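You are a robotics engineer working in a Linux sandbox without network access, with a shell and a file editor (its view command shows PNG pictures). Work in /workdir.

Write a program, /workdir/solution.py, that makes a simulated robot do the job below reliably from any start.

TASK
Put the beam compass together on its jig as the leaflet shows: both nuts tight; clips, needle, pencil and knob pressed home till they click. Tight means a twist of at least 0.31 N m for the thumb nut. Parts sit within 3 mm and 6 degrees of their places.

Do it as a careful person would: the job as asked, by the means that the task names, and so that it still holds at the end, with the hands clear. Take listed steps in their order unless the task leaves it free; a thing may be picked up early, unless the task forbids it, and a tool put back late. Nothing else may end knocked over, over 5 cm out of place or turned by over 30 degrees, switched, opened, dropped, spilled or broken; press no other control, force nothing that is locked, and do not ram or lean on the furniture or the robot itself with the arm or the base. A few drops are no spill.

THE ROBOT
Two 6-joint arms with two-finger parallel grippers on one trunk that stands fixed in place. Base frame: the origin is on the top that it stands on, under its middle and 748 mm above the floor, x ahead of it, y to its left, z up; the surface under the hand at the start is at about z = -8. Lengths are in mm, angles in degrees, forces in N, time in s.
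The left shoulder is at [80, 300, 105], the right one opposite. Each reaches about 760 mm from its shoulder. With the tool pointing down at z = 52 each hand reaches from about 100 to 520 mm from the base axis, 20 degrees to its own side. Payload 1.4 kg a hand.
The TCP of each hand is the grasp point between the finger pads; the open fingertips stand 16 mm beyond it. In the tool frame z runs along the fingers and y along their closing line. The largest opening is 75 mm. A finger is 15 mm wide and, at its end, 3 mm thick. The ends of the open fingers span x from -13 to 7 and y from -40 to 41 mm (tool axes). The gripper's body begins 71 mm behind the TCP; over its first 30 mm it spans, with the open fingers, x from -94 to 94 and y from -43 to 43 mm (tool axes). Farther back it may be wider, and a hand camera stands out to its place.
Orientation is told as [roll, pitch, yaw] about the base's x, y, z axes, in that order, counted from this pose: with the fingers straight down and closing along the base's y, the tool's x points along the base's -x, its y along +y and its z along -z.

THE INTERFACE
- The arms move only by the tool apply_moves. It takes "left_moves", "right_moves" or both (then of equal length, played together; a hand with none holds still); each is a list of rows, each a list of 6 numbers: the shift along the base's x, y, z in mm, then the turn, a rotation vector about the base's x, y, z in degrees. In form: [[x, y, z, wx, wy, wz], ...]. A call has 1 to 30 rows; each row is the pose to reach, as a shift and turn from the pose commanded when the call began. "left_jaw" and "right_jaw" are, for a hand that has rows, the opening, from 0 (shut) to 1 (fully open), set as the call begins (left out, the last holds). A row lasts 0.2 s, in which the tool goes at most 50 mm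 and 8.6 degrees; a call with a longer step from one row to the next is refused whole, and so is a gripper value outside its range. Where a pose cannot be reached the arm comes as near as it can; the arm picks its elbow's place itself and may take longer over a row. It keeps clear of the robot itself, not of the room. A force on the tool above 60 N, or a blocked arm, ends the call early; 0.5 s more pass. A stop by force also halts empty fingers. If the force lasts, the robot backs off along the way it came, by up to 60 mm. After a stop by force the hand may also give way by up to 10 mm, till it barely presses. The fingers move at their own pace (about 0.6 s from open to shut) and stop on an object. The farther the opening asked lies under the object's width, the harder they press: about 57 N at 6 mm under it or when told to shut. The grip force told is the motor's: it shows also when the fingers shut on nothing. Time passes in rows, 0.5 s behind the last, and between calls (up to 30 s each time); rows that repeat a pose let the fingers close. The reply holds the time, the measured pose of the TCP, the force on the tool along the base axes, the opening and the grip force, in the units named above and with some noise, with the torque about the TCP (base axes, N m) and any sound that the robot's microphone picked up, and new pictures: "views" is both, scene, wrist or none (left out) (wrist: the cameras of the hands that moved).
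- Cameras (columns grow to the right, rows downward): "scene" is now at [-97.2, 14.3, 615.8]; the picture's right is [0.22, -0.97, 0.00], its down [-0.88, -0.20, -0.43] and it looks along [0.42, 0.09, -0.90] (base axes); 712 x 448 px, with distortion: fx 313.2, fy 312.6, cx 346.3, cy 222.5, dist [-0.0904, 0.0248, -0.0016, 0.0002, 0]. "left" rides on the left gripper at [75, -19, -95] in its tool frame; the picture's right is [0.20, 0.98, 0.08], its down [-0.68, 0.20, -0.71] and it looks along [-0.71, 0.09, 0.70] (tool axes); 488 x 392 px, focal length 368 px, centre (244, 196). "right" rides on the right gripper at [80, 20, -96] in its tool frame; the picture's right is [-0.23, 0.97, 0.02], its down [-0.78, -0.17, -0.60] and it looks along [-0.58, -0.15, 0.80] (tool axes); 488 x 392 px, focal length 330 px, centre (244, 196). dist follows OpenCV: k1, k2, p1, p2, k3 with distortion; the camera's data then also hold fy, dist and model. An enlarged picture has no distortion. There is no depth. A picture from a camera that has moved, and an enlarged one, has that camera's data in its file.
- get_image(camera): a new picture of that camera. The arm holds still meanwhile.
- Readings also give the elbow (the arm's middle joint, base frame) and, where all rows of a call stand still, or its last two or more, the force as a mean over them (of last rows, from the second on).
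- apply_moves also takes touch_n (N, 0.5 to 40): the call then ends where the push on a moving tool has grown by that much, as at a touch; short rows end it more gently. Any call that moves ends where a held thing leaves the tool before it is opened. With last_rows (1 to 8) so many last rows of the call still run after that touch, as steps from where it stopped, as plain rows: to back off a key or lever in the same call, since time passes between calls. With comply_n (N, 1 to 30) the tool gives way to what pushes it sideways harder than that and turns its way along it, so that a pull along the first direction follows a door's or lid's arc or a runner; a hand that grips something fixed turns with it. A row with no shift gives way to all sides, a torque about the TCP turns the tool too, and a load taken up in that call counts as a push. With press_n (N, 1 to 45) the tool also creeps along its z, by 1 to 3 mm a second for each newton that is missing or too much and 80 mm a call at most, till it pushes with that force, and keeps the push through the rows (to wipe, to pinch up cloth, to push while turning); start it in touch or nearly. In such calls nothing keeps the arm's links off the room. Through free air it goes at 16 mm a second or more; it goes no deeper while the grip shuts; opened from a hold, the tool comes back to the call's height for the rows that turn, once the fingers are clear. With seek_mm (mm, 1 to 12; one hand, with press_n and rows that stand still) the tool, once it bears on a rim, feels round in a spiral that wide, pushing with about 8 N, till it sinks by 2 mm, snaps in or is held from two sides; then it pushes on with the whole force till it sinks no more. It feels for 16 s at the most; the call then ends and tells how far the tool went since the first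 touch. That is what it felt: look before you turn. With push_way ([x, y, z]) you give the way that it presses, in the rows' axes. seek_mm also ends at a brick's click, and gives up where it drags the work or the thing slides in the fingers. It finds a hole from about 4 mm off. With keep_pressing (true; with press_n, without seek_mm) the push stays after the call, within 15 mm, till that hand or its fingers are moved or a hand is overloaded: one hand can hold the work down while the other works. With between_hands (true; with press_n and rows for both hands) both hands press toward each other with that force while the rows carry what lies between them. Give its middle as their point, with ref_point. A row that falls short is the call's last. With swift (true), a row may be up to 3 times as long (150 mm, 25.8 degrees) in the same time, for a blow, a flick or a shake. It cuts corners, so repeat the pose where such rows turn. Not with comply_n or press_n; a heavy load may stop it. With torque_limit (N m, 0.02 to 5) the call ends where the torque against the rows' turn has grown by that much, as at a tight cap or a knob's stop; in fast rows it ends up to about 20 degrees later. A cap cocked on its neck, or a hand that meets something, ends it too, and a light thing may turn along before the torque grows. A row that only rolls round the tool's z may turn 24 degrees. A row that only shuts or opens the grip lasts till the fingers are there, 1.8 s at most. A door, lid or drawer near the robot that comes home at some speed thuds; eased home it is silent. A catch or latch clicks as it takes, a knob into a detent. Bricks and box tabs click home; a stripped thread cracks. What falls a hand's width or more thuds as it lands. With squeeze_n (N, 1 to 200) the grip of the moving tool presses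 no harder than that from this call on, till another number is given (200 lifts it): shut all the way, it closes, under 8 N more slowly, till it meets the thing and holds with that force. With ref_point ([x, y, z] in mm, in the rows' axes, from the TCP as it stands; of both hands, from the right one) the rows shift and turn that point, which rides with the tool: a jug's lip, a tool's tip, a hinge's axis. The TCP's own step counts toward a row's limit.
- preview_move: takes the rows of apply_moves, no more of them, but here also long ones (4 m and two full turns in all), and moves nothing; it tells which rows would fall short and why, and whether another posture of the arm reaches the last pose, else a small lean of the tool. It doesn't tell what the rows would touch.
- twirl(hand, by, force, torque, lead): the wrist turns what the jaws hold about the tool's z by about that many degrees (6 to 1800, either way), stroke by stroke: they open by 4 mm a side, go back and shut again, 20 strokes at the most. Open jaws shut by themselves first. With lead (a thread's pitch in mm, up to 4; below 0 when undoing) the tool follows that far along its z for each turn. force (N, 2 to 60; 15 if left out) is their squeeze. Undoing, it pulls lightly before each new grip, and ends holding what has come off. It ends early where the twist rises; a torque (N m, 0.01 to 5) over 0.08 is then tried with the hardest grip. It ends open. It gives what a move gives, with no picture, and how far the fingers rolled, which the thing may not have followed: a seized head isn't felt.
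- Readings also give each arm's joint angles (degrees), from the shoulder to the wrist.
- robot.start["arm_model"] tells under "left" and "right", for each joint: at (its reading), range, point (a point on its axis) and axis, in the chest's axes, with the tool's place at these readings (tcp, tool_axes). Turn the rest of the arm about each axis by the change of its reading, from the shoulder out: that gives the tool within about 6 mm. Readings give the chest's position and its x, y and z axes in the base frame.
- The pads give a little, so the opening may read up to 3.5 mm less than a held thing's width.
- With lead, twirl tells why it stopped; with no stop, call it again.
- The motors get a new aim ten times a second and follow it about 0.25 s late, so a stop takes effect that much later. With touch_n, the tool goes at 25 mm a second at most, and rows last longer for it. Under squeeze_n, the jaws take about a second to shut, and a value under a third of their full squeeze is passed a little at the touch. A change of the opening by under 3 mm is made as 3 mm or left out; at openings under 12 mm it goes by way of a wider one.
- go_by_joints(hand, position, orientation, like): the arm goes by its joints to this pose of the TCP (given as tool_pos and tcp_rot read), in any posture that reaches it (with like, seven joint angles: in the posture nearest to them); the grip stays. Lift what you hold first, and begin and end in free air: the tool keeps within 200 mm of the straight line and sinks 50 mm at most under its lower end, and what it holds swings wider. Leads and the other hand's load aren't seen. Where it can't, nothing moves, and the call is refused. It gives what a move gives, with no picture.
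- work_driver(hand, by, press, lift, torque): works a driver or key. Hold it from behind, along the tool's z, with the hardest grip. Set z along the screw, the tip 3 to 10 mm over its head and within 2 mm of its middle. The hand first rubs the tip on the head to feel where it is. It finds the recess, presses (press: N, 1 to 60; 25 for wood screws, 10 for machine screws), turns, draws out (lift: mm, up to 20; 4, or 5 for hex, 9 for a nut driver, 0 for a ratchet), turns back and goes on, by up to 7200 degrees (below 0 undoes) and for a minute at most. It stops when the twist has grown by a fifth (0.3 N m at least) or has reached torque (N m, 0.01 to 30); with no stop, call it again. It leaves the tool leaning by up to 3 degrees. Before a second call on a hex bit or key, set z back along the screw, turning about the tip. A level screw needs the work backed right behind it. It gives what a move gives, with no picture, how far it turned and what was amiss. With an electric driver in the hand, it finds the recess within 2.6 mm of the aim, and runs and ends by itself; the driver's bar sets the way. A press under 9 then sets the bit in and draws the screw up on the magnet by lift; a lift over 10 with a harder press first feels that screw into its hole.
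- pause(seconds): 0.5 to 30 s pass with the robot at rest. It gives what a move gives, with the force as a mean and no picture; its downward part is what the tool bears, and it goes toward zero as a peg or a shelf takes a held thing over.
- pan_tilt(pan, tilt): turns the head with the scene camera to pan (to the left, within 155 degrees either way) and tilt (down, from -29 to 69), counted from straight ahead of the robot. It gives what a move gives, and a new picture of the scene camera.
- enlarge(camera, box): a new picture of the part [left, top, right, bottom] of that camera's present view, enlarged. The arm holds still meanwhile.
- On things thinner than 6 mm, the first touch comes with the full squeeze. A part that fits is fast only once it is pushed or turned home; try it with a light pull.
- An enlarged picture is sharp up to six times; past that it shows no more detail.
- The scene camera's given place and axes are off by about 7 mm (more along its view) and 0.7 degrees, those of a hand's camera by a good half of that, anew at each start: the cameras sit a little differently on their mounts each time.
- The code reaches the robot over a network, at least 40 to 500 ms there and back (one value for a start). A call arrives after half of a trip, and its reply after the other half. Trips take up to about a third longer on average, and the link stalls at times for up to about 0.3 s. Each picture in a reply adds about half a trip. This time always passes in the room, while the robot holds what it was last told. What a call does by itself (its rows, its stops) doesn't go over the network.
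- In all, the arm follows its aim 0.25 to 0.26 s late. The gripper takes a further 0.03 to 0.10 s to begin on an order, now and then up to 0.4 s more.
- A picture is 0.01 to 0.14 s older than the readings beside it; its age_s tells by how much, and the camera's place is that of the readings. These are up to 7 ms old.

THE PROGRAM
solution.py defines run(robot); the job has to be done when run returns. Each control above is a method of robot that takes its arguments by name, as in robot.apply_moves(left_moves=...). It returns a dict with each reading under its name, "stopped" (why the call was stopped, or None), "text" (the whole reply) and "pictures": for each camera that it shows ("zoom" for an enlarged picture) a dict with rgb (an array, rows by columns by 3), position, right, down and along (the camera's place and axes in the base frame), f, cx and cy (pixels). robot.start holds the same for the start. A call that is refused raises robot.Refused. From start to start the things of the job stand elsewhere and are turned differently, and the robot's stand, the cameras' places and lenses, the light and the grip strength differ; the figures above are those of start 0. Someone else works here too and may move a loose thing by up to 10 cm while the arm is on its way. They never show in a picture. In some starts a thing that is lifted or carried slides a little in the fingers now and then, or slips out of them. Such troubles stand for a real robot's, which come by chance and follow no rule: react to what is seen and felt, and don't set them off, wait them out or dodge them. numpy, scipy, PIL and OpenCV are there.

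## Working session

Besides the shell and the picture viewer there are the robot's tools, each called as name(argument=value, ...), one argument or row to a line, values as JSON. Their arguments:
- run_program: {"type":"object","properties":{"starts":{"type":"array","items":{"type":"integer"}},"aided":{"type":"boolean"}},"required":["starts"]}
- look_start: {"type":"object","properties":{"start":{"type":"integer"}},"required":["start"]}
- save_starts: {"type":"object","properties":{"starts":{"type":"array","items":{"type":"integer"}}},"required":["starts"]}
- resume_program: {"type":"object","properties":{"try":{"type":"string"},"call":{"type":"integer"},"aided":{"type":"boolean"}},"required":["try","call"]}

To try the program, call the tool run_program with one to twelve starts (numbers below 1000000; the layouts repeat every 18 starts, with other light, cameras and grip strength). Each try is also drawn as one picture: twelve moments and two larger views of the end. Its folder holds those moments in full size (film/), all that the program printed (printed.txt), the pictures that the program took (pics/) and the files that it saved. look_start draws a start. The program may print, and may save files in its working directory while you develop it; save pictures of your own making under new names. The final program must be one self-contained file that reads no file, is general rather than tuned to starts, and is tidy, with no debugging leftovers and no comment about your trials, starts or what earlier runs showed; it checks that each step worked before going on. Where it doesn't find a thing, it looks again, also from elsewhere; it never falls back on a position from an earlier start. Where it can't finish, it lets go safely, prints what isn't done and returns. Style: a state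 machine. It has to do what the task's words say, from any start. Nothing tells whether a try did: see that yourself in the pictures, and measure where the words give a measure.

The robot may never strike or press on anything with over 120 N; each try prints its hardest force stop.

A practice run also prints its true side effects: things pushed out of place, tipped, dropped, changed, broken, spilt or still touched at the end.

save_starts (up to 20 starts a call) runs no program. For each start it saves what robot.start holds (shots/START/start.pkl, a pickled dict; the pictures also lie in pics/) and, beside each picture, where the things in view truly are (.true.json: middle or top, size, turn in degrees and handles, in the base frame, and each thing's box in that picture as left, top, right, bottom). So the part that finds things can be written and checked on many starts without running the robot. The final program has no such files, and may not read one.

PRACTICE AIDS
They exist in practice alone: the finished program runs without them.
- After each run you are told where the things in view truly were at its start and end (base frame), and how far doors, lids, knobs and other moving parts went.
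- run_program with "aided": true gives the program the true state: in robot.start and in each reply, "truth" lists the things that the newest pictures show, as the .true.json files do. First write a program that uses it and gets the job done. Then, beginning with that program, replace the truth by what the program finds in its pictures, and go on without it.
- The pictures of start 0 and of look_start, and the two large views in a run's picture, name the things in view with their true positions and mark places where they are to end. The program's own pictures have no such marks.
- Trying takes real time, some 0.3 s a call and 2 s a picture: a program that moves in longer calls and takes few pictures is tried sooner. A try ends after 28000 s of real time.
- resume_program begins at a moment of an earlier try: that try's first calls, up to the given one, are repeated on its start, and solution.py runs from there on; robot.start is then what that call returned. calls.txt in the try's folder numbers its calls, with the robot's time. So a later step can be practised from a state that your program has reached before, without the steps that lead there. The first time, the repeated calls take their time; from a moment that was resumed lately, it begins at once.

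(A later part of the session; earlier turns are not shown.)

```bash
cd /workdir && cat src/g_arms.py
```

```text
# --------------------------------------------------------------------------- moving

JOINT_SIGNS = {"left": np.array([-1, 1, 1, 1, 1, 1]), "right": np.array([1, 1, 1, 1, -1, -1])}
JOINT_ZEROS = np.array([0, -0.12, 90, 90, 90, 0])
FRICTION_LAG = np.array([0.48, 0.35, 0.35, 0.7, 0.6, 0.65])
LAG_PER_LOAD = np.array([0, 0.122, 0.122, 0.2, 1.05, 0])
SLOWNESS = np.array([0, 0, 0, 0.6, 0.7, 0.7])
SHORT_PULSE_GAIN = np.array([0.3, 0.35, 0.5, 0.3, 0.25, 0.35])
LONG_PULSE_GAIN = np.array([0.8, 1, 1, 0.85, 0.72, 0.8])
STIFFNESS = np.array([1.35, 1.35, 1.35, 0.15, 0.15, 0.15])
PARKED = {"left": np.array([15.0, -15, -20, -12, 0, 0]), "right": np.array([-15.0, -15, -20, -12, 0, 0])}
MOST_ROWS = 30
MOST_WINDUP, MOST_TURN = 24.5, 37.5  # degrees; a joint or a tool that trails its command by more counts as blocked


class Trouble(Exception):
    """A step cannot go on as planned."""


class Stopped(Trouble):
    """The robot ended a move early."""


class Missing(Trouble):
    """A thing is not where it was believed to be."""

    def __init__(self, thing):
        super().__init__(thing)
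        self.thing = thing

    def __str__(self):
        return f"the {self.thing.name} is not where it should be"


class Unreachable(Missing):
    """A thing cannot be moved on from where it is believed to be."""

    def __str__(self):
        return f"no hand can bring the {self.thing.name} to its place"


class Link:
    """The robot's controls and its latest readings."""

    def __init__(self, robot):
        self.robot, self.reading, self.clicked = robot, robot.start, False

    def call(self, name, **arguments):
        try:
            reply = getattr(self.robot, name)(**arguments)
        except self.robot.Refused as refusal:
            raise Trouble(f"{name} was refused: {refusal}") from refusal
        if "left_tool_pos" in reply:
            self.reading = reply
        self.clicked |= bool(re.search("heard.*(snap|click)", reply["text"]))
        return reply

    def tool(self, hand):
        roll, pitch, yaw = self.reading[f"{hand}_tcp_rot"]
        axes = rotation(Z * yaw) @ rotation(Y * pitch) @ rotation(X * roll) @ FINGERS_DOWN
        return frame(self.reading[f"{hand}_tool_pos"], axes)

    def joints(self, hand):
        """The joint readings, made finer by the reading of the tool's place."""
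        joints = (np.delete(self.reading[f"{hand}_joint angles"], 2) - JOINT_ZEROS) * JOINT_SIGNS[hand]
        frames = link_frames(hand, joints)
        slopes, miss = joint_slopes(frames, frames[6, :3, 3])[:3], (self.tool(hand) - frames[6])[:3, 3]
        return joints + slopes.T @ np.linalg.solve(slopes @ slopes.T + 9 * np.eye(3), miss)

    def opening(self, hand):
        return self.reading[f"{hand}_opening"]

    def force(self, hand):
        return np.array(self.reading[f"{hand}_wrist_force"])

    def moment(self, hand):
        return np.array(self.reading[f"{hand}_moment"])


def finger_probes():
    """Balls (x, y, z, radius) over the finger on the side of +y, with the jaws shut."""
    sections = np.array([(*xs, *ys, z) for xs, ys, z in FINGER_SECTIONS])
    balls = []
    for z in (15.8, 13, 9, 4, -2, -9, -17, -26, -36, -47, -59, -70):
        x0, x1, y0, y1 = (np.interp(z, sections[:, 4], column) for column in sections.T[:4])
        xs = np.linspace(x0, x1, 2 + int((x1 - x0) / (6 - z / 10)))
        balls += [(x, y, z, (16 - z) / 20) for x in xs for y in (y0, y1)]
    return np.array(balls)


class Room:
    """Tells how far an arm and its load keep from everything else."""

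    FINGER = finger_probes()
    GRIPPER = [(x, y, -88, 22) for x in (-79, -53, -27, -1) for y in (-28, 0, 28)] + [(-44, 0, -130, 42)]
    GRIPPER += [(-89, y, z, 10) for y in (-39, 0, 39) for z in (-75, -95, -115)]

    def __init__(self, belief, eyes, jig):
        self.belief, self.eyes, self.jig = belief, eyes, jig
        self.fixtures = [(MAST, frame(), 1)] + [(PEDESTAL, frame(foot), 1) for foot in ARM_FOOT.values()]

    def table(self):
        return self.belief.pose(self.jig) if self.jig.located else frame()

    def obstacles(self, hand, ignored=(), with_arm=True):
        things = [(shape, self.belief.pose(thing), self.belief.size(thing))
                  for thing in self.belief.located() if (hand is None or thing.carrier != hand) and thing not in ignored
                  for shape in (thing.kind.shape, thing.kind.fittings) if shape]
        other_arm = [(shape, pose, 1) for other in HANDS if other != hand for shape, pose in self.eyes.body(other)]
        return things + self.fixtures + (other_arm if with_arm else [])

    def hand_probes(self, hand, opening):
        camera = carry(self.eyes.mount[hand], -14 * Z)
        bracket = [(*(camera * (share, share, 1)), radius) for share, radius in ((0.3, 20), (0.6, 22), (1, 30))]
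        finger = self.FINGER + np.multiply.outer(opening, [(0, 0.5, 0, 0)])
        body = np.zeros(finger.shape[:-2] + (1, 1)) + (self.GRIPPER + bracket)
        return np.concatenate([finger, finger * (1, -1, 1, 1), body], axis=-2)

    def load_probes(self, thing, pose):
        points = carry(pose, thinned(thing.kind.shape.points, 120) * self.belief.scale)
        return np.c_[points, np.zeros(len(points))]

    def distances(self, points, obstacles, reach):
        """Distance of each point from the table and the obstacles; exact up to its reach."""
        nearest, reach = carry(inverse(self.table()), points)[:, 2], np.float32(reach)
        low, high = points.min(axis=0), points.max(axis=0)
        for shape, pose, size in obstacles:
            middle = carry(pose, shape.middle * size)
            if length(middle - np.clip(middle, low, high)) < shape.radius * size + reach.max():
                local = np.float32(carry(inverse(pose), points) / size)
                outside = np.maximum.reduce([*(np.abs(local - shape.middle) - (shape.high - shape.low) / 2).T])
                near = np.flatnonzero(outside * size < reach)
                for solid in shape.solids if len(near) else ():
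                    nearest[near] = np.minimum(nearest[near], solid.distance(local[near]) * size)
        return nearest

    def gaps(self, hand, joints, probes, obstacles, widest):
        """The narrowest gap at each row of joint angles; exact up to the widest that matters."""
        frames, points, radii = self.belief.frames(hand, np.atleast_2d(joints)), [], []
        for link, balls in {6: probes, **ARM_PROBES}.items():
            points.append(balls[..., :3] @ frames[:, link, :3, :3].transpose(0, 2, 1) + frames[:, link, None, :3, 3])
            radii.append(np.broadcast_to(balls[..., 3], points[-1].shape[:2]))
        points, radii = np.hstack(points).reshape(-1, 3), np.hstack(radii).ravel()
        return (self.distances(points, obstacles, radii + widest) - radii).reshape(len(frames), -1).min(axis=1)

    def sight(self, hand, joints, points, obstacles):
        """How far, up to 15 mm, the camera's line of sight to a point keeps clear at each row of joint angles."""
        cameras = (self.belief.frames(hand, np.atleast_2d(joints))[:, 6] @ self.eyes.mount[hand])[:, :3, 3]
        lines = np.linspace(points, cameras, 24)[5:]
        return np.minimum(self.distances(lines.reshape(-1, 3), obstacles, 15).reshape(len(lines), -1).min(axis=0), 15)


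class Arm:
    """Moves one arm to true poses, leading each joint by the lag that its friction causes."""

    def __init__(self, hand, link, belief, room):
        self.hand, self.link, self.belief, self.room = hand, link, belief, room
        self.told, self.ways = link.tool(hand), np.zeros(6)
        self.lags = {way: FRICTION_LAG.copy() for way in (-1, 1)}
        belief.read_joints(hand, link.joints(hand))

    @property
    def joints(self):
        return self.belief.links[self.hand]

    @property
    def motors(self):
        return self.belief.joints[self.hand]

    @property
    def pose(self):
        return self.belief.pose(self.hand)

    @property
    def opening(self):
        return self.link.opening(self.hand)

    def held(self):
        return [thing for thing in self.belief.located() if thing.carrier == self.hand]

    def call(self, name, **arguments):
        reply = self.link.call(name, **arguments)
        self.belief.read_joints(self.hand, self.link.joints(self.hand))
        return reply

    def relax(self):
        """Tells the arm to stay where it is, which ends every push and makes its commanded pose known."""
        reading, told = self.link.reading, self.link.tool(self.hand)
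        try:
            self.call("go_by_joints", hand=self.hand, position=reading[f"{self.hand}_tool_pos"],
                      orientation=reading[f"{self.hand}_tcp_rot"], like=reading[f"{self.hand}_joint angles"])
        except Trouble:
            if length(self.link.force(self.hand)) > 12:
                return
        self.told = told

    def rows(self, poses):
        """Poses as rows that count from the commanded pose, their turns running on beyond half a circle."""
        rows = [np.zeros(6)]
        for pose in poses:
            row = step_between(self.told, pose)
            beyond = row - np.r_[0, 0, 0, 360 * unit(row[3:])]
            rows.append(min(row, beyond, key=lambda each: length(each - rows[-1])))
        return {f"{self.hand}_moves": np.array(rows[1:]).tolist()}

    def play(self, commands, opening=None, **options):
        """Commands these joint angles, one row each."""
        if opening is not None:
            options[f"{self.hand}_jaw"] = float(np.clip(opening / WIDEST_OPENING, 0, 1))
        poses = tool_pose(self.hand, np.clip(commands, *JOINT_RANGE.T))
        for part in np.array_split(poses, math.ceil(len(poses) / MOST_ROWS)):
            steps = [step_between(*pair) for pair in zip([self.told, *part], part)]
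            swift = any(length(step[:3]) > 48 or length(step[3:]) > 8.2 for step in steps)
            reply = self.call("apply_moves", **self.rows(part), swift=swift, **options)
            self.told = part[-1]
            if reply["stopped"] or "short" in reply["text"]:
                self.relax()
                raise Stopped(f"the {self.hand} arm did not get there: {reply['stopped'] or 'out of reach'}")
        return reply

    def reaches(self, *tools):
        """Whether the robot itself finds up to three tool poses clear of its body and its other arm."""
        goals = np.clip(self.belief.joints_to_reach(self.hand, np.array(tools))[0], *JOINT_RANGE.T)
        poses = tool_pose(self.hand, np.vstack([np.linspace(self.motors, self.raised(goals[0], 80), 7), goals]))
        return not re.search(r"short: row [\d, ]*(8|9|10)", self.link.call("preview_move", **self.rows(poses))["text"])

    def lead(self, motors, share=1):
        """How far a command runs ahead of the motors to make up for this share of their friction, which grows with load."""
        loaded = LAG_PER_LOAD * joint_loads(self.hand, motors)
        return share * self.ways * (np.where(self.ways > 0, self.lags[1], self.lags[-1]) + np.abs(loaded)) - 0.28 * loaded

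    def resting(self, steps=0):
        """A command that leaves the motors at rest so far from where they are, at the end of their slack."""
        return self.motors + steps + self.lead(self.motors, 0.3)

    def set_jaw(self, opening, **options):
        self.play([self.resting()] * 3, opening, **options)

    def follow(self, waypoints, pace, opening=None, free=True, **options):
        """Goes through these joint angles at a pace in mm per row."""
        corners = np.vstack([self.joints, waypoints])
        fine = np.vstack([np.linspace(a, b, 9)[1:] for a, b in zip(corners, corners[1:])])
        fine = np.vstack([corners[:1], fine])
        poses = tool_pose(self.hand, fine)
        shifts, turns = np.linalg.norm([step_between(*pair).reshape(2, 3) for pair in zip(poses, poses[1:])], axis=2).T
        spans = np.maximum(shifts, 4.8 * np.maximum(turns, np.abs(np.diff(fine, axis=0)).max(axis=1)))
        way = np.r_[0, np.cumsum(spans + 1e-6)]
        shares = np.linspace(0, 1, math.ceil(1.2 * way[-1] / pace) + 1)[1:]
        shares -= 0.2 * np.sin(2 * np.pi * shares) / (2 * np.pi)
        path = np.array([np.interp(shares * way[-1], way, column) for column in fine.T]).T
        commands, reached, idle, dwell = [], self.joints, np.full(6, np.inf), 4 if pace > 12 else 2
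        for joints in [*path, *[path[-1]] * (dwell + 1)]:
            step = np.where(np.abs(joints - reached) > np.where(idle, 0.15, 0.03), joints - reached, 0)
            self.ways, reached, idle = np.where(step, np.sign(step), self.ways), reached + step, np.where(step, 0, idle + 1)
            motors = np.where(idle < np.inf, reached + self.ways * BACKLASH, self.motors)
            commands.append(motors + self.lead(motors, np.where(idle > dwell, 0.3, 1)) + np.clip(SLOWNESS * step, -1, 1))
        self.play(commands, opening, **options)
        if free:
            self.learn(0.6 * (idle <= dwell + 2) * (reached - self.joints) * self.ways)

    def slide(self, goal, pace=5, **options):
        """Moves the tool along a straight line."""
        count = 1 + int(length(step_between(self.pose, goal)) / 12)
        poses = np.array([blend(self.pose, goal, k / count) for k in range(1, count + 1)])
        joints = np.clip(self.belief.joints_to_reach(self.hand, poses)[0], *(JOINT_RANGE + (1, -1)).T)
        self.follow(joints, pace, **options)

    def circle(self, goal, radius):
        """Leads the command once round a pose, which pulls a caught tool gently to all sides."""
        poses = np.array([*(moved(goal, shift) for shift in circle(radius, 0, sides=10)), goal])
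        self.play(self.belief.joints_to_reach(self.hand, poses)[0])

    def raised(self, joints, height):
        """Joint angles with the wrist higher and nearer to the shoulder, the tool turned as little as may be."""
        pose = tool_pose(self.hand, joints)
        outward = (link_frames(self.hand, joints)[3, :3, 3] - ARM_FOOT[self.hand]) * (1, 1, 0)
        inward = np.clip((length(outward) - 280) / 200, 0, 1) * max(height - 50, 0)
        return np.clip(joints_for(self.hand, moved(pose, Z * height - unit(outward) * inward))[0],
                       *(JOINT_RANGE + (3, -3)).T)

    def gaps(self, joints, opening):
        """The narrowest gap, up to 30 mm, that the arm and its load have at each row of joint angles."""
        probes = [self.room.hand_probes(self.hand, max(self.opening, opening or 0))]
        probes = np.vstack(probes + [self.room.load_probes(thing, thing.pose) for thing in self.held()])
        return self.room.gaps(self.hand, joints, probes, self.room.obstacles(self.hand), 30)

    def travel(self, goal, opening=None):
        """Goes to joint angles through free air, drawing back and rising as far as is needed."""
        ends, routes = self.gaps([self.joints, goal], opening), []
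        back = np.clip(self.belief.joints_to_reach(self.hand, self.pose @ frame(-45 * Z))[0], *(JOINT_RANGE + (1, -1)).T)
        for first, height in itertools.product((self.joints, back), (0, 40, 80, 130, 190, 260)):
            corners = [self.joints, first, *(self.raised(end, height) for end in (first, goal) if height), goal]
            path = np.vstack([np.linspace(a, b, 3 + int(np.abs(b - a).max() / 3)) for a, b in zip(corners, corners[1:])])
            places = tool_pose(self.hand, path)[:, :3, 3]
            wanted = [gap - 1 + 0.3 * np.linalg.norm((places - end) * (1, 1, 0.1), axis=1)
                      for gap, end in zip(ends, places[[0, -1]])]
            gaps = self.gaps(path, opening)
            routes.append((max((np.minimum(np.minimum(*wanted), 25) - gaps).max(), 0), gaps.min(), corners[1:]))
            if routes[-1][0] == 0:
                break
        _, narrowest, corners = min(routes, key=lambda route: route[0])
        if narrowest < min(ends[0] - 2, max(ends[1] - 2, -2), 4):
            raise Trouble(f"the {self.hand} arm has no free way")
        self.follow(corners, 33, opening)

    def nudge(self, steps):
        """Turns the joints by small steps, with pulses just beyond their friction."""
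        before, moving, short = self.motors, steps != 0, np.abs(steps) < 0.3
        self.ways = np.where(moving, np.sign(steps), self.ways)
        gain, rest = np.where(short, SHORT_PULSE_GAIN, LONG_PULSE_GAIN), self.resting(steps)
        extra = np.minimum(np.abs(steps) * (1 / gain - 1), np.where(short, 1.2, 0.2))
        pulse = np.where(moving, before + steps + self.lead(before) + self.ways * extra, rest)
        self.play([pulse] + [np.where(short, rest, pulse)] * (0 if short.all() else 3) + [rest])
        self.learn(moving * (before + steps - self.motors) * self.ways * np.where(short, 1.2, 0.7))

    def learn(self, shortfall):
        for way, lags in self.lags.items():
            lags += (self.ways == way) * np.clip(shortfall, -0.5, 0.5)
            np.clip(lags, FRICTION_LAG - 0.4, FRICTION_LAG + 0.9, out=lags)

    def correct(self, miss, point, tolerance):
        """Takes away a small shift and turn of a point on the tool, sparing the joints that cannot step so finely."""
        slopes = joint_slopes(self.belief.frames(self.hand, self.joints), point)
        slopes, miss, choices = np.linalg.solve(tolerance, slopes), np.linalg.solve(tolerance, miss), []
        scatter = np.sum(slopes ** 2, axis=0) * np.array([0.12, 0.12, 0.14, 0.05, 0.05, 0.08]) ** 2
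        for used in list(itertools.product((0, 1), repeat=6))[1:]:
            steps = np.linalg.solve((slopes * used).T @ (slopes * used) + 0.02 * np.eye(6), (slopes * used).T @ miss)
            choices.append((np.sum((slopes @ steps - miss) ** 2) + scatter @ used, steps))
        steps = min(choices, key=lambda each: each[0])[1]
        if np.abs(steps).max() > 2.5:
            self.follow([self.joints + steps], 4)
        else:
            self.nudge(0.85 * steps)

    def lowering(self, point):
        """How a point on the tool moves, for each mm that it sinks, when the shoulder alone lowers it."""
        slopes = joint_slopes(self.belief.frames(self.hand, self.joints), point)[:, 1]
        return slopes / -slopes[2]

    def dip(self, point, depth, pace=2):
        """Lowers or lifts a point with the shoulder alone, so that the other joints keep their aim."""
        self.follow([self.joints + np.eye(6)[1] * length(self.lowering(point)[3:]) * depth], pace, free=depth < 0)

    def windup(self, joints):
        """How far beyond its place each joint is told to go, per newton with which the fingertips push each way."""
        frames = self.belief.frames(self.hand, joints)
        return np.degrees(joint_slopes(frames, carry(frames[6], 10 * Z))[:3]) / 1000 / STIFFNESS

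    def wound(self, joints, force):
        """The command that pushes with a force, which is slanted where the arm cannot be wound up so far."""
        slants = np.vstack([circle(radius, 0, sides=36) for radius in range(21)])
        windups = (force + slants) @ self.windup(joints)
        turns = np.linalg.norm(windups @ joint_axes(link_frames(self.hand, joints)), axis=1)
        excess = np.maximum(np.maximum(turns / MOST_TURN, np.abs(windups).max(axis=1) / MOST_WINDUP), 1)
        return joints + (windups / excess[:, None])[excess.argmin()]

    def can_push(self, tool, standoff, force):
        """Whether the robot lets the tool come to a pose and push down there with this force."""
        wound, back = self.wound(self.belief.joints_to_reach(self.hand, tool)[0], -force * Z), tool @ frame(-Z * standoff)
        return self.reaches(moved(back, 45 * Z), back, self.belief.frames(self.hand, wound)[6])

    def push(self, joints, force):
        """Winds the joints up, or back, until the tool pushes with this force."""
        start, goal = joints_for(self.hand, self.told)[0], self.wound(joints, force)
        ramp = np.linspace(start, goal, 2 + int(np.abs(goal - start).max() / 2.5))
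        self.play([*ramp[1:], goal, goal])
```

```bash
cd /workdir && cat src/h_planner.py src/i_assembly.py; cat dev/mk.sh dev/full.py; du -sh runs; ls runs | wc -l
```

```text
# --------------------------------------------------------------------------- choosing a grasp

PITCHES = np.arange(-180, 180, 7.5)
SKEWS = list(itertools.product((0, -18, 18), (0, -15, 15, -30, 30, -42, 42), (0, 3.5)))
RELEASE_TILTS = (0, -8, 8, -15, 15)
STOPOVER_SPOTS = [(x, -44, 21.8) for x in (-120, 0, 120)] + [(x, 100, 0) for x in (-110, 0, 110)] + [(0, -125, 0)]
STOPOVER_COST = 6
KEPT_OFF_THE_FEET = (((-38, 0, -80), 137), ((80, 0, -120), 85))
PRESSING_SAG = 6
STRETCHED_ELBOW = -35
UNSURVEYED = Shape([box((150, 400), 300, (0, 60), "paper")], spacing=100)


@dataclass
class Move:
    """A hand takes a thing, with its tool at a pose that counts from the thing, and brings it to the target.

    There it does what the ending names, after which the thing has the pose of the place."""
    hand: str
    tool: np.ndarray
    width: float
    opening: float
    standoff: float
    cost: float
    target: np.ndarray = None
    place: np.ndarray = None
    ending: str = "insert"


@dataclass
class Options:
    """Tool poses, by variant and grip, for taking or giving a thing at one place, with the costs for each hand.

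    splays: how much wider the thing is in each variant, where the jaws come at it askew."""
    tools: np.ndarray
    costs: np.ndarray
    splays: np.ndarray
    leeway: np.ndarray
    spares: tuple = (20, 13, 8)
    neighbours: list = None
    openings: dict = field(default_factory=dict)

    def __post_init__(self):
        self.least = self.costs.min(axis=1)

    def charge(self, index, costs):
        self.costs[index] = costs
        self.least = self.costs.min(axis=1)


@lru_cache
def grips_of(kind, scale):
    """Tool poses in the thing's frame; of each the width between the fingers, the way back that clears it, and its flaw."""
    found = []
    for grip, side, pitch in itertools.product(kind.grips, (-1, 1), PITCHES):
        along = rotation(grip.axis * pitch) @ (-Z if abs(grip.axis[2]) < 0.5 else Y)
        depth = grip.reach * scale - FINGERTIP - 2.5 * abs(math.sin(pitch * math.pi / 90))
        tool = frame(np.array(grip.point) * scale + along * depth,
                     np.c_[np.cross(side * grip.axis, along), side * grip.axis, along])
        inside = carry(inverse(tool), thinned(kind.shape.points, 200) * scale)
        standoff = FINGERTIP - inside[np.abs(inside[:, 0]) < 25, 2].min()
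        if standoff < 55:
            found.append((tool, grip.width * scale, standoff + 6, grip.flaw))
    return [np.array(column) for column in zip(*found)]


def cheapest_route(taking, giving, toll):
    """The cost of up to four moves, and (role, hand, place, grip) of both ends of each; role 0 takes, 1 gives.

    Costs go by hand, place and grip. Place 0 is the start for taking and the goal for giving."""
    onward, levels = np.r_[0, np.full(giving.shape[1] - 1, np.inf)], []
    for _ in range(4):
        holding = giving + onward[:, None]
        lying = taking + holding.min(axis=1, keepdims=True)
        onward, levels = np.r_[0, lying.min(axis=(0, 2))[1:] + toll], [(lying, holding), *levels]
    total, place, route = lying[:, 0].min(), 0, []
    for lying, holding in levels:
        side, grip = np.unravel_index(lying[:, place].argmin(), lying[:, place].shape)
        route.append((0, side, place, grip))
        place = holding[side, :, grip].argmin()
        route.append((1, side, place, grip))
        if place == 0:
            break
    return total, route


class Planner:
    """Finds grasps on one thing that bring it to a goal, if need be by way of stopovers or of the other hand."""

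    def __init__(self, room, thing, lift=0, shunned=()):
        self.room, self.belief, self.thing, self.lift, self.shunned = room, room.belief, thing, lift, shunned
        self.pose, self.twins = self.belief.pose(thing), twins_of(thing.kind, self.belief.scale)
        self.grips, self.widths, self.standoffs, self.flaws = grips_of(thing.kind, round(self.belief.scale, 2))
        self.present = np.zeros(len(self.grips), bool)
        self.obstacles = room.obstacles(None, [thing], with_arm=False)
        for board in (each for each in self.belief.located() if each.kind.fittings):
            middle = self.belief.pose(board)[:3, 3]
            beyond = frame(middle, Z * math.copysign(90, middle[1] - room.table()[1, 3]))
            if UNSURVEYED.clearance(carry(inverse(beyond), room.eyes.corners(thing))).min() > 35:
                self.obstacles.append((UNSURVEYED, beyond, 1))

    def add_present_grip(self):
        grip = inverse(self.thing.pose)
        like = np.abs(self.twins[:, None] @ self.grips - grip)[..., :3].sum(axis=(2, 3)).min(axis=0).argmin()
        self.grips, self.present = np.vstack([self.grips, [grip]]), np.r_[self.present, True]
        self.widths, self.standoffs = (np.r_[each, each[like]] for each in (self.widths, self.standoffs))
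        self.flaws = np.r_[self.flaws, 0]

    def strain(self, hand, tools, grips):
        """A cost of each tool pose, endless unless the arm also reaches it lifted and drawn back."""
        poses = np.array([tools] * 3)
        poses[1, :, 2, 3] += self.lift
        poses[2, :, :3, 3] -= tools[:, :3, 2] * self.standoffs[grips, None]
        joints, margins = self.belief.joints_to_reach(hand, poses)
        margin = (margins - np.maximum(STRETCHED_ELBOW - joints[..., 2], 0) / 6).min(axis=0)
        lean = np.degrees(np.arccos(np.clip(-tools[:, 2, 2], -1, 1)))
        cost = np.minimum(lean / 25, 2) * lean / 25 + (np.maximum(14 - margin, 0) / 7) ** 2
        cost += (joints[0, :, 5] / 100) ** 2 + (joints[0, :, 4] / 45) ** 4
        cost += ((self.grips[grips] @ (0, 0, FINGERTIP, 1))[:, 0] / 25) ** 2 + self.flaws[grips]
        cost += 12 * np.maximum(tools[:, 2] @ self.room.eyes.mount[hand][:, 2] + 0.35, 0)
        for foot, (point, radius) in itertools.product(ARM_FOOT.values(), KEPT_OFF_THE_FEET):
            room = np.linalg.norm((tools[:, :3] @ (*point, 1) - foot)[:, :2], axis=1) - radius
            cost += np.where(room > 0, (np.maximum(24 - room, 0) / 7) ** 2, np.inf)
        for failed_hand, failed in self.shunned:
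            cost += (failed_hand == hand) * 8 * np.exp(-np.sum((joints[0] - failed) ** 2, axis=1) / 25 ** 2)
        return np.where(margin > 3 * ~self.present[grips], cost, np.inf)

    def options(self, poses, extras=0, skews=SKEWS[:1], leeway=0.1, **limits):
        """The options where the thing has one of these poses. A skewed grip is turned and drawn back at the tips."""
        skewed = np.array([frame(Z * (13 - back), (lean, 0, roll)) @ frame(-Z * 13) for lean, roll, back in skews])
        tools = (poses[:, None] @ self.grips @ skewed[:, None, None]).reshape(-1, len(self.grips), 4, 4)
        extras = (np.square(skews) @ (0.008, 0.004, 0.14))[:, None] + extras + np.zeros(len(poses))
        upright = -tools[..., 2, 2] > np.where(tools[..., 2, 3] < 50, 0.55, -0.15)
        costs, (variants, grips) = np.full((2, *upright.shape), np.inf), np.nonzero(upright)
        for cost, hand in zip(costs, HANDS):
            cost[upright] = self.strain(hand, tools[upright], grips) + extras.flat[variants]
        splays = np.repeat([min(abs(roll) / 4, 7) for _, roll, _ in skews], len(poses))
        return Options(tools, costs, splays, np.maximum(leeway, 3.5 * self.present), **limits)

    def gaps(self, hand, tools, jaws, hopeful, fingers=True):
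        """The narrowest gap, up to 5 mm, at each of the tool poses that are hopeful."""
        gaps, hopeful = np.full(len(tools), -100.0), np.flatnonzero(hopeful)
        for some in (hopeful[k:k + 200] for k in range(0, len(hopeful), 200)):
            probes = self.room.hand_probes(hand, jaws[some])
            probes = probes if fingers else probes[:, probes[0, :, 2] < -12]
            gaps[some] = self.room.gaps(hand, self.belief.joints_to_reach(hand, tools[some])[0], probes, self.obstacles, 5)
        return gaps

    def weigh_crowding(self, options, side):
        """Adds the nearness of other things to one hand's costs, with the best opening for each option.

        The leeway holds only for the fingers' ends, and only at the end of the way in."""
        hand, costs = HANDS[side], options.costs[side]
        index = np.nonzero(costs < max(32, costs.min() + 15))
        tools, widths, leeway = options.tools[index], self.widths[index[1]], options.leeway[index[1]]
        joints, best, openings = self.belief.joints_to_reach(hand, tools)[0], np.full(len(tools), np.inf), np.zeros(len(tools))
        gaps = shut = self.gaps(hand, tools, widths, best)
        for spare in options.spares[::-1]:
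            jaws = widths + options.splays[index[0]] + spare
            gaps = np.minimum(self.gaps(hand, tools, jaws, 0.5 - gaps < leeway), shut)
            cost = np.minimum((np.maximum(5 - gaps, 0) / 2.5) ** 2, 4) + (options.spares[0] - spare) / 10
            cost += np.where(0.5 - gaps < leeway, 8 * np.maximum(0.5 - gaps, 0) / leeway, np.inf)
            best, openings = np.minimum(cost, best), np.where(cost < best, jaws, openings)
        for back, height in ((0, 0), (1, 0), (1, 22), (1, 45)):
            poses = tools.copy()
            poses[:, :3, 3] += Z * height - tools[:, :3, 2] * back * self.standoffs[index[1], None]
            best[self.gaps(hand, poses, openings, best < np.inf, back) < 0.4 - 2 * self.present[index[1]]] = np.inf
        if len(joints):
            best += 5 * (self.room.sight(hand, joints, options.tools[index][:, :3] @ (0, 0, 12, 1), self.obstacles) < 0)
        if options.neighbours and len(joints):
            gaps = self.room.gaps(hand, joints, self.room.hand_probes(hand, openings), options.neighbours, 28)
            best += (np.maximum(28 - gaps, 0) / 14) ** 3
        crowding, options.openings[side] = np.full(costs.shape, np.inf), np.zeros(costs.shape)
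        crowding[index], options.openings[side][index] = best, openings
        options.charge(side, costs + crowding)

    def move(self, options, side, grip, *rest):
        variant = options.costs[side, :, grip].argmin()
        return Move(HANDS[side], inverse(self.pose) @ options.tools[variant, grip], self.widths[grip],
                    options.openings[side][variant, grip], self.standoffs[grip], *rest)

    def free_spots(self):
        """Poses in which the thing can stand on the jig's base or on the table by it, and whether that is the dark base."""
        kind, scale, jig = self.thing.kind, self.belief.scale, self.room.table()
        ups = (self.pose @ self.twins)[:, 2, :3] * kind.stubby
        rests = [(turn, span) for turn, span in kind.rests if turn in kind.stands or max(ups @ rotation(turn)[2]) > 0.9]
        for spot, (turn, span) in itertools.product(np.array(STOPOVER_SPOTS), rests):
            for yaw in range(0, span, 30):
                pose = jig @ kind.resting(turn, yaw, spot * scale, scale)
                points = carry(pose, thinned(kind.shape.points, 100) * scale)
                if self.room.distances(points + 9 * Z, self.obstacles, 9).min() > 8:
                    yield pose, spot[2] > 0

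    def stopovers(self):
        """(pose, ending, options to take, options to give). A stubby thing rights itself when let go at a tilt."""
        kind, corners = self.thing.kind, self.thing.kind.shape.corners * self.belief.scale
        for pose, dark in self.free_spots():
            giving = taking = self.options(pose @ self.twins, dark * kind.stubby)
            if kind.stubby and pose[2, 2] > 0.9:
                poses = np.vstack([pose @ self.twins @ frame(turn=Y * tilt) for tilt in RELEASE_TILTS])
                poses[:, 2, 3] -= (corners @ poses[:, 2, :3].T).min(axis=0)
                giving = self.options(poses, np.repeat(np.abs(RELEASE_TILTS) / 8, len(self.twins)), spares=(11,))
            yield pose, "set_down", taking, giving

    def handovers(self):
        """Stopovers in the air, where the hands lean away from each other. Only the beam has room for both."""
        for ahead, yaw, roll in itertools.product((300, 360) * (self.thing.kind is BEAM), (-20, 0, 20), (-45, 45)):
            pose = frame((ahead, 0, 190), Z * yaw) @ frame(turn=X * roll)
            giving, taking = self.options(pose @ self.twins), self.options(pose @ self.twins)
            for options, side in ((giving, int(roll < 0)), (taking, int(roll > 0))):
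                options.charge(1 - side, np.inf)
                options.charge((side, options.tools[..., 1, 2] * (2 * side - 1) < 0.5), np.inf)
            yield pose, "hand_over", taking, giving

    def search(self, places, toll, reachable):
        """The first move of the cheapest route, or None. Crowding is weighed only where a route leads."""
        poses, endings, *roles = zip(*places)
        while True:
            total, route = cheapest_route(*(np.stack([each.least for each in role], axis=1) for role in roles), toll)
            if total == np.inf:
                return None
            ends = [(roles[role][place], side, grip) for role, side, place, grip in route]
            unweighed = [(options, side) for options, side, _ in ends if side not in options.openings]
            if unweighed:
                self.weigh_crowding(*unweighed[0])
                continue
            for options, side, grip in ends[int(self.present[ends[0][2]]):2]:
                variant = options.costs[side, :, grip].argmin()
                if not reachable(HANDS[side], options.tools[variant, grip]):
                    options.charge((side, variant, grip), np.inf)
                    break
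            else:
                move, place = self.move(*ends[0], total), route[1][2]
                move.target = options.tools[variant, grip] @ inverse(move.tool)
                move.place, move.ending = poses[place], endings[place]
                return move

    def first_move(self, goal, screwed, leeway, stops, reachable, giver=None):
        """How to begin bringing the thing to its goal, or None.

        The leeway allows for doubt about where it lies. A giver holds the thing out for the other hand."""
        holder = self.thing.carrier if self.thing.carrier in HANDS and not giver else None
        if holder:
            self.add_present_grip()

        def start(skews):
            options = self.options(self.pose @ self.twins, 0, skews, leeway=leeway)
            if holder:
                options.charge(..., np.inf)
                options.charge((HANDS.index(holder), 0, -1), 0)
                options.openings = dict.fromkeys((0, 1), np.zeros(options.costs.shape[1:]))
            if giver:
                options.charge(HANDS.index(giver), np.inf)
                options.neighbours = [(shape, pose, 1) for shape, pose in self.room.eyes.body(giver)]
            return options

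        end = self.options(goal @ self.twins, spares=(9,))
        if screwed:
            end.charge((..., np.abs(end.tools[..., 2, 0] + 0.19) > np.where(self.present, 0.33, 0.2)), np.inf)
            end.charge(..., end.costs + 10 * np.isinf(end.costs).mean(axis=1, keepdims=True) - 6)
        toll = STOPOVER_COST * (1 + stops)
        move = self.search([(goal, "insert", start(SKEWS[:1]), end)], toll, reachable)
        if move is None or move.cost > toll + 3:
            first = goal, "insert", start(SKEWS if self.thing.kind.stubby and not holder else SKEWS[:1]), end
            move = self.search([first, *self.stopovers(), *self.handovers()], toll, reachable)
        return move

    def sliding_move(self, goal, reachable):
        """A move that takes the thing to the goal's spot without turning the hand, or None."""
        here, there = (self.options(frame(pose[:3, 3], self.pose[:3, :3]) @ self.twins) for pose in (self.pose, goal))
        here.charge(..., here.costs + there.costs)
        return self.search([(goal, "slide", here, here)], 0, reachable)

    def pushing_grips(self, hand, neighbours=(), spares=(20, 13)):
        """Clearly different grips on the seated thing, the best for pushing down first, well off the neighbours."""
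        self.pose = moved(self.belief.pose(self.thing), -Z * PRESSING_SAG)
        options, side = self.options(self.pose @ self.twins, spares=spares, neighbours=neighbours), HANDS.index(hand)
        frames = link_frames(hand, self.belief.joints_to_reach(hand, options.tools)[0])
        levers = np.cross(joint_axes(frames), frames[..., 6:, :3, 3] - frames[..., :6, :3, 3])[..., 3:5, 2]
        options.charge(side, options.costs[side] + np.sum((levers / 85) ** 4, axis=-1))
        self.weigh_crowding(options, side)
        moves = []
        while len(moves) < 6 and options.least[side].min() < np.inf:
            moves.append(self.move(options, side, options.least[side].argmin(), options.least[side].min()))
            alike = np.sum(options.tools[..., :3, :3] * (self.pose @ moves[-1].tool)[:3, :3], axis=(2, 3)) > 2.88
            options.charge((side, alike), np.inf)
        if not moves:
            raise Trouble(f"the {hand} hand finds no grip on the {self.thing.name}")
        return moves


# --------------------------------------------------------------------------- the assembly

@dataclass
class Step:
    """A part goes down onto its seat on the base.

    depth: how far above the seat it first may touch. entry: how far it then sinks without force.
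    play: the misses along x and y, and about x, y and z, that still let it enter.
    taper: the length of its point, which enters easily.
    """
    part: str
    base: str
    seat: tuple
    depth: float
    entry: float
    play: tuple
    fastening: str = "place"
    taper: float = 0

    @property
    def presser(self):
        return HANDS[self.base == "pencil head" or self.seat[0] > 0]

    @property
    def rest(self):
        return self.depth - self.entry

    @property
    def lift(self):
        return max(self.depth + 9, 17)


BOARD_SLIDE = 65
HEADS = ("needle head", "pencil head")
STEPS = [
    Step("needle head", "jig", (-75, 0, 56.2), 7, 7, (0.3, 0.3, 2, 2, 0.8)),
    Step("pencil head", "jig", (75, 0, 56.2), 7, 7, (0.3, 0.3, 2, 2, 0.8)),
    Step("beam", "jig", (0, 0, 77.7), 33.5, 33.5, (1.5, 0.2, 2, 0.8, 0.12)),
    Step("pad 1", "needle head", (0, 0, 37.5), 17.5, 17.5, (0.5, 0.22, 2, 2, 1)),
    Step("pad 2", "pencil head", (0, 0, 37.5), 17.5, 17.5, (0.5, 0.22, 2, 2, 1)),
    Step("nut 1", "needle head", (0, 0, 45.2), 9.8, 2, (0.5, 0.5, 2, 2, 90), "screw"),
    Step("nut 2", "pencil head", (0, 0, 45.2), 9.8, 2, (0.5, 0.5, 2, 2, 90), "screw"),
    Step("clip 1", "beam", (112, 0, 1.55), 10.2, 8, (0.35, 0.4, 2, 2, 1.2), "press"),
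    Step("clip 2", "beam", (-112, 0, 1.55), 10.2, 8, (0.35, 0.4, 2, 2, 1.2), "press"),
    Step("needle", "needle head", (0, -30.1, -31.3), 52.8, 50, (0.8, 0.8, 1.5, 1.5, 90), "press", 18.8),
    Step("pencil", "pencil head", (0, -30.1, -31.3), 52.8, 50, (0.8, 0.8, 1.5, 1.5, 90), "press", 18.8),
    Step("knob", "needle", (0, 0, 96.7), 11.9, 9, (0.5, 0.5, 2, 2, 90), "press"),
]


class Assembly:
    """Knows where each part belongs, and looks how far it is from there."""

    def __init__(self, things, belief, eyes):
        self.things, self.belief, self.eyes = things, belief, eyes
        self.jig, self.board = things["jig"], things["beam board"]

    def spot(self, thing, base):
        """Where on a base a thing's middle is, or a pin's point."""
        point = thing.kind.shape.middle * (thing.kind.crown is None)
        return carry(inverse(self.belief.pose(base)) @ self.belief.pose(thing), point * self.belief.scale) / self.belief.scale

    def standing_pins(self):
        """Where on the beam board the needle and the pencil stand, as far as they do."""
        pins = [pin for pin in self.belief.located() if pin.kind.crown and pin.carrier is None and self.board.located]
        return {pin.name: self.spot(pin, self.board) for pin in pins if self.belief.pose(pin)[2, 2] > 0.95}

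    def precautions(self):
        """Steps that put the needle and the pencil into the board's holders, if they stand free on their points."""
        tips = self.standing_pins()
        pairs = min((sorted((length((tips[name] - seat)[:2]), name, seat) for name, seat in zip(tips, seats))
                     for seats in itertools.permutations(HOLDER_SEATS)))
        return [Step(name, self.board.name, seat, 52, 52, (0.7, 0.7, 1.5, 1.5, 90), "stow", 18.8)
                for apart, name, seat in pairs if apart > 6]

    def riders(self, board):
        """The loose things on a board."""
        return [thing for thing in self.belief.located() if thing.kind.grips and thing.carrier is None
                and np.all(np.abs(self.spot(thing, board)[:2]) < board.kind.shape.solids[0].half[:2])]

    def slides(self, part):
        """If the board's holders stand close by a part, steps that slide it by a pin up to the leaflet, and back."""
        belief, to_leaflet = self.belief, inverse(self.belief.pose(self.things["leaflet"]))
        for name, tip in sorted(self.standing_pins().items(), key=lambda item: abs(item[1][0])):
            to_part, *to_holders = (length((tip - spot)[:2]) for spot in (self.spot(part, self.board), *HOLDER_SEATS))
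            if to_part < 75 and min(to_holders) < 6:
                room = min(carry(to_leaflet, self.eyes.corners(self.board))[:, 2].min() + 12, BOARD_SLIDE)
                home = self.spot(self.things[name], self.jig)
                away = unit((self.spot(self.board, self.jig) - home) * (1, 1, 0)) * room / belief.scale
                return [Step(name, "jig", tuple(seat), 0, 0, (), "slide") for seat in (home + away, home)]
        return []

    def way(self, step):
        """The level shift that takes the step's part over its seat."""
        return (self.seat(step) - self.belief.pose(self.things[step.part]))[:3, 3] * (1, 1, 0)

    def follow_board(self, board, shift=0):
        """Looks for a board, shifted by about so much, and takes its riders along. False if it is lost."""
        belief, riders = self.belief, self.riders(board)
        for thing in riders:
            belief.put(thing, inverse(belief.pose(board)) @ belief.pose(thing), spread(2, 3), board)
        belief.put(board, moved(belief.pose(board), shift), spread((6, 6, 2), (0.3, 0.3, 3)))
        missing = self.eyes.misses("scene", board)
        for thing in riders:
            belief.hand_over(thing, None)
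        for thing in (board, *riders) * missing:
            belief.lose(thing)
        return not missing

    def seat(self, step):
        """Where the step's part belongs, by where its base is now."""
        belief, base, jig = self.belief, self.things[step.base], self.belief.pose(self.jig)
        mouth = nearest_twin(base.kind, belief.pose(base), jig, belief.scale)
        mouth = mouth @ frame((step.seat + Z * step.depth) * belief.scale)
        pose = moved(mouth, turn=turn_onto(mouth[:3, 2], jig[:3, 2])) @ frame(-Z * step.depth * belief.scale)
        if step.part == "beam":
            first, second = (carry(inverse(pose) @ belief.pose(self.things[name]), 50 * Z * belief.scale)
                             for name in HEADS)
            pose = pose @ frame(Y * (first + second) / 2, turn_onto(X, (second - first) * (1, 1, 0)))
        return pose

    def offset(self, step):
        """Shift and turn of the step's part from its seat, in the seat's axes."""
        part, seat, nose = self.things[step.part], self.seat(step), frame(Z * step.taper)
        pose = nearest_twin(part.kind, self.belief.pose(part), seat, self.belief.scale)
        return step_between(nose, inverse(seat) @ pose @ nose)

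    def height(self, step):
        return self.offset(step)[2]

    def entered(self, step):
        offset = self.offset(step)
        return length(offset[:2]) < 3.5 and -5 < offset[2] < step.depth * self.belief.scale and length(offset[3:]) < 12

    def seated(self, step, slack=1):
        offset = self.offset(step) / slack
        return length(offset[:3]) < 2.5 and length(offset[3:]) < 5.5

    def tipped(self):
        """Looks whether the compass has tipped forward onto its points, which takes the nuts along."""
        shifts = []
        for step in (each for each in STEPS if each.fastening == "screw"):
            self.expect(step)
            self.belief.loosen(self.things[step.part], spread((0, 5, 1), (6, 0, 0)))
            self.watch(step, "scene")
            shifts.append(self.offset(step) @ (0, -1, 0, 1, 0, 0))
            self.expect(step)
        return np.mean(shifts) > 4.5

    def nose(self, step):
        """The middle of the part's underside or, if it has a point, of that point's root."""
        return carry(self.seat(step), self.offset(step)[:3] + Z * step.taper)

    def tool_for(self, step, height):
        """The tool pose that holds the step's part so high above its seat."""
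        part, seat = self.things[step.part], self.seat(step) @ frame(Z * height)
        pose = nearest_twin(part.kind, self.belief.pose(part), seat, self.belief.scale)
        return seat @ inverse(pose) @ self.belief.pose(part.carrier)

    def expect(self, step, height=0):
        """Supposes that the part sits so high above its seat."""
        part, pose = self.things[step.part], self.seat(step) @ frame(Z * height)
        doubt = spread((0.5, 0.5, 1), min(2, 60 / part.kind.shape.radius))
        self.belief.put(part, inverse(self.belief.pose(self.jig)) @ pose, doubt, self.jig)

    def unsettle(self):
        """Allows for what a touch does to the jig and the parts that sit loosely on it."""
        self.belief.loosen(self.jig, spread((0.2, 0.2, 0), (0, 0, 0.07)))
        for thing in self.belief.located():
            if thing.carrier is self.jig:
                self.belief.stir(thing, (0.25, 0.25, 0.05), min(0.7, 25 / thing.kind.shape.radius))

    def watch(self, step, *cameras):
        """Looks at the step's part together with what it goes onto. Tells of the part what Eyes.observe does."""
        part = self.things[step.part]
        points = np.vstack([self.eyes.corners(part), carry(self.seat(step), circle(20, step.depth - 15))])
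        names = dict.fromkeys(["jig", *(HEADS if step.part == "beam" else ()), step.base, step.part])
        things = [self.things[name] for name in names]
        verdicts = [self.eyes.look(camera, things, points, 12)[-1] for camera in cameras]
        return max((verdict for verdict in verdicts if verdict is not None), default=None)
#!/bin/bash
# usage: dev/mk.sh script.py [RESUME path]
cd /workdir; (cat src/*.py dev/harness.py; echo "RESUME='$2'"; cat $1) > solution.py; python3 -m py_compile solution.py
for d in runs/*; do n=${d#runs/}; [[ ${n:0:3} > 011 ]] && [ -n "$(find $d -maxdepth 0 -mmin +400)" ] && rm -rf $d/pics; done; true
def main(robot):
    global QUIET
    Job(robot).run(); QUIET=False
16G	runs
153
```

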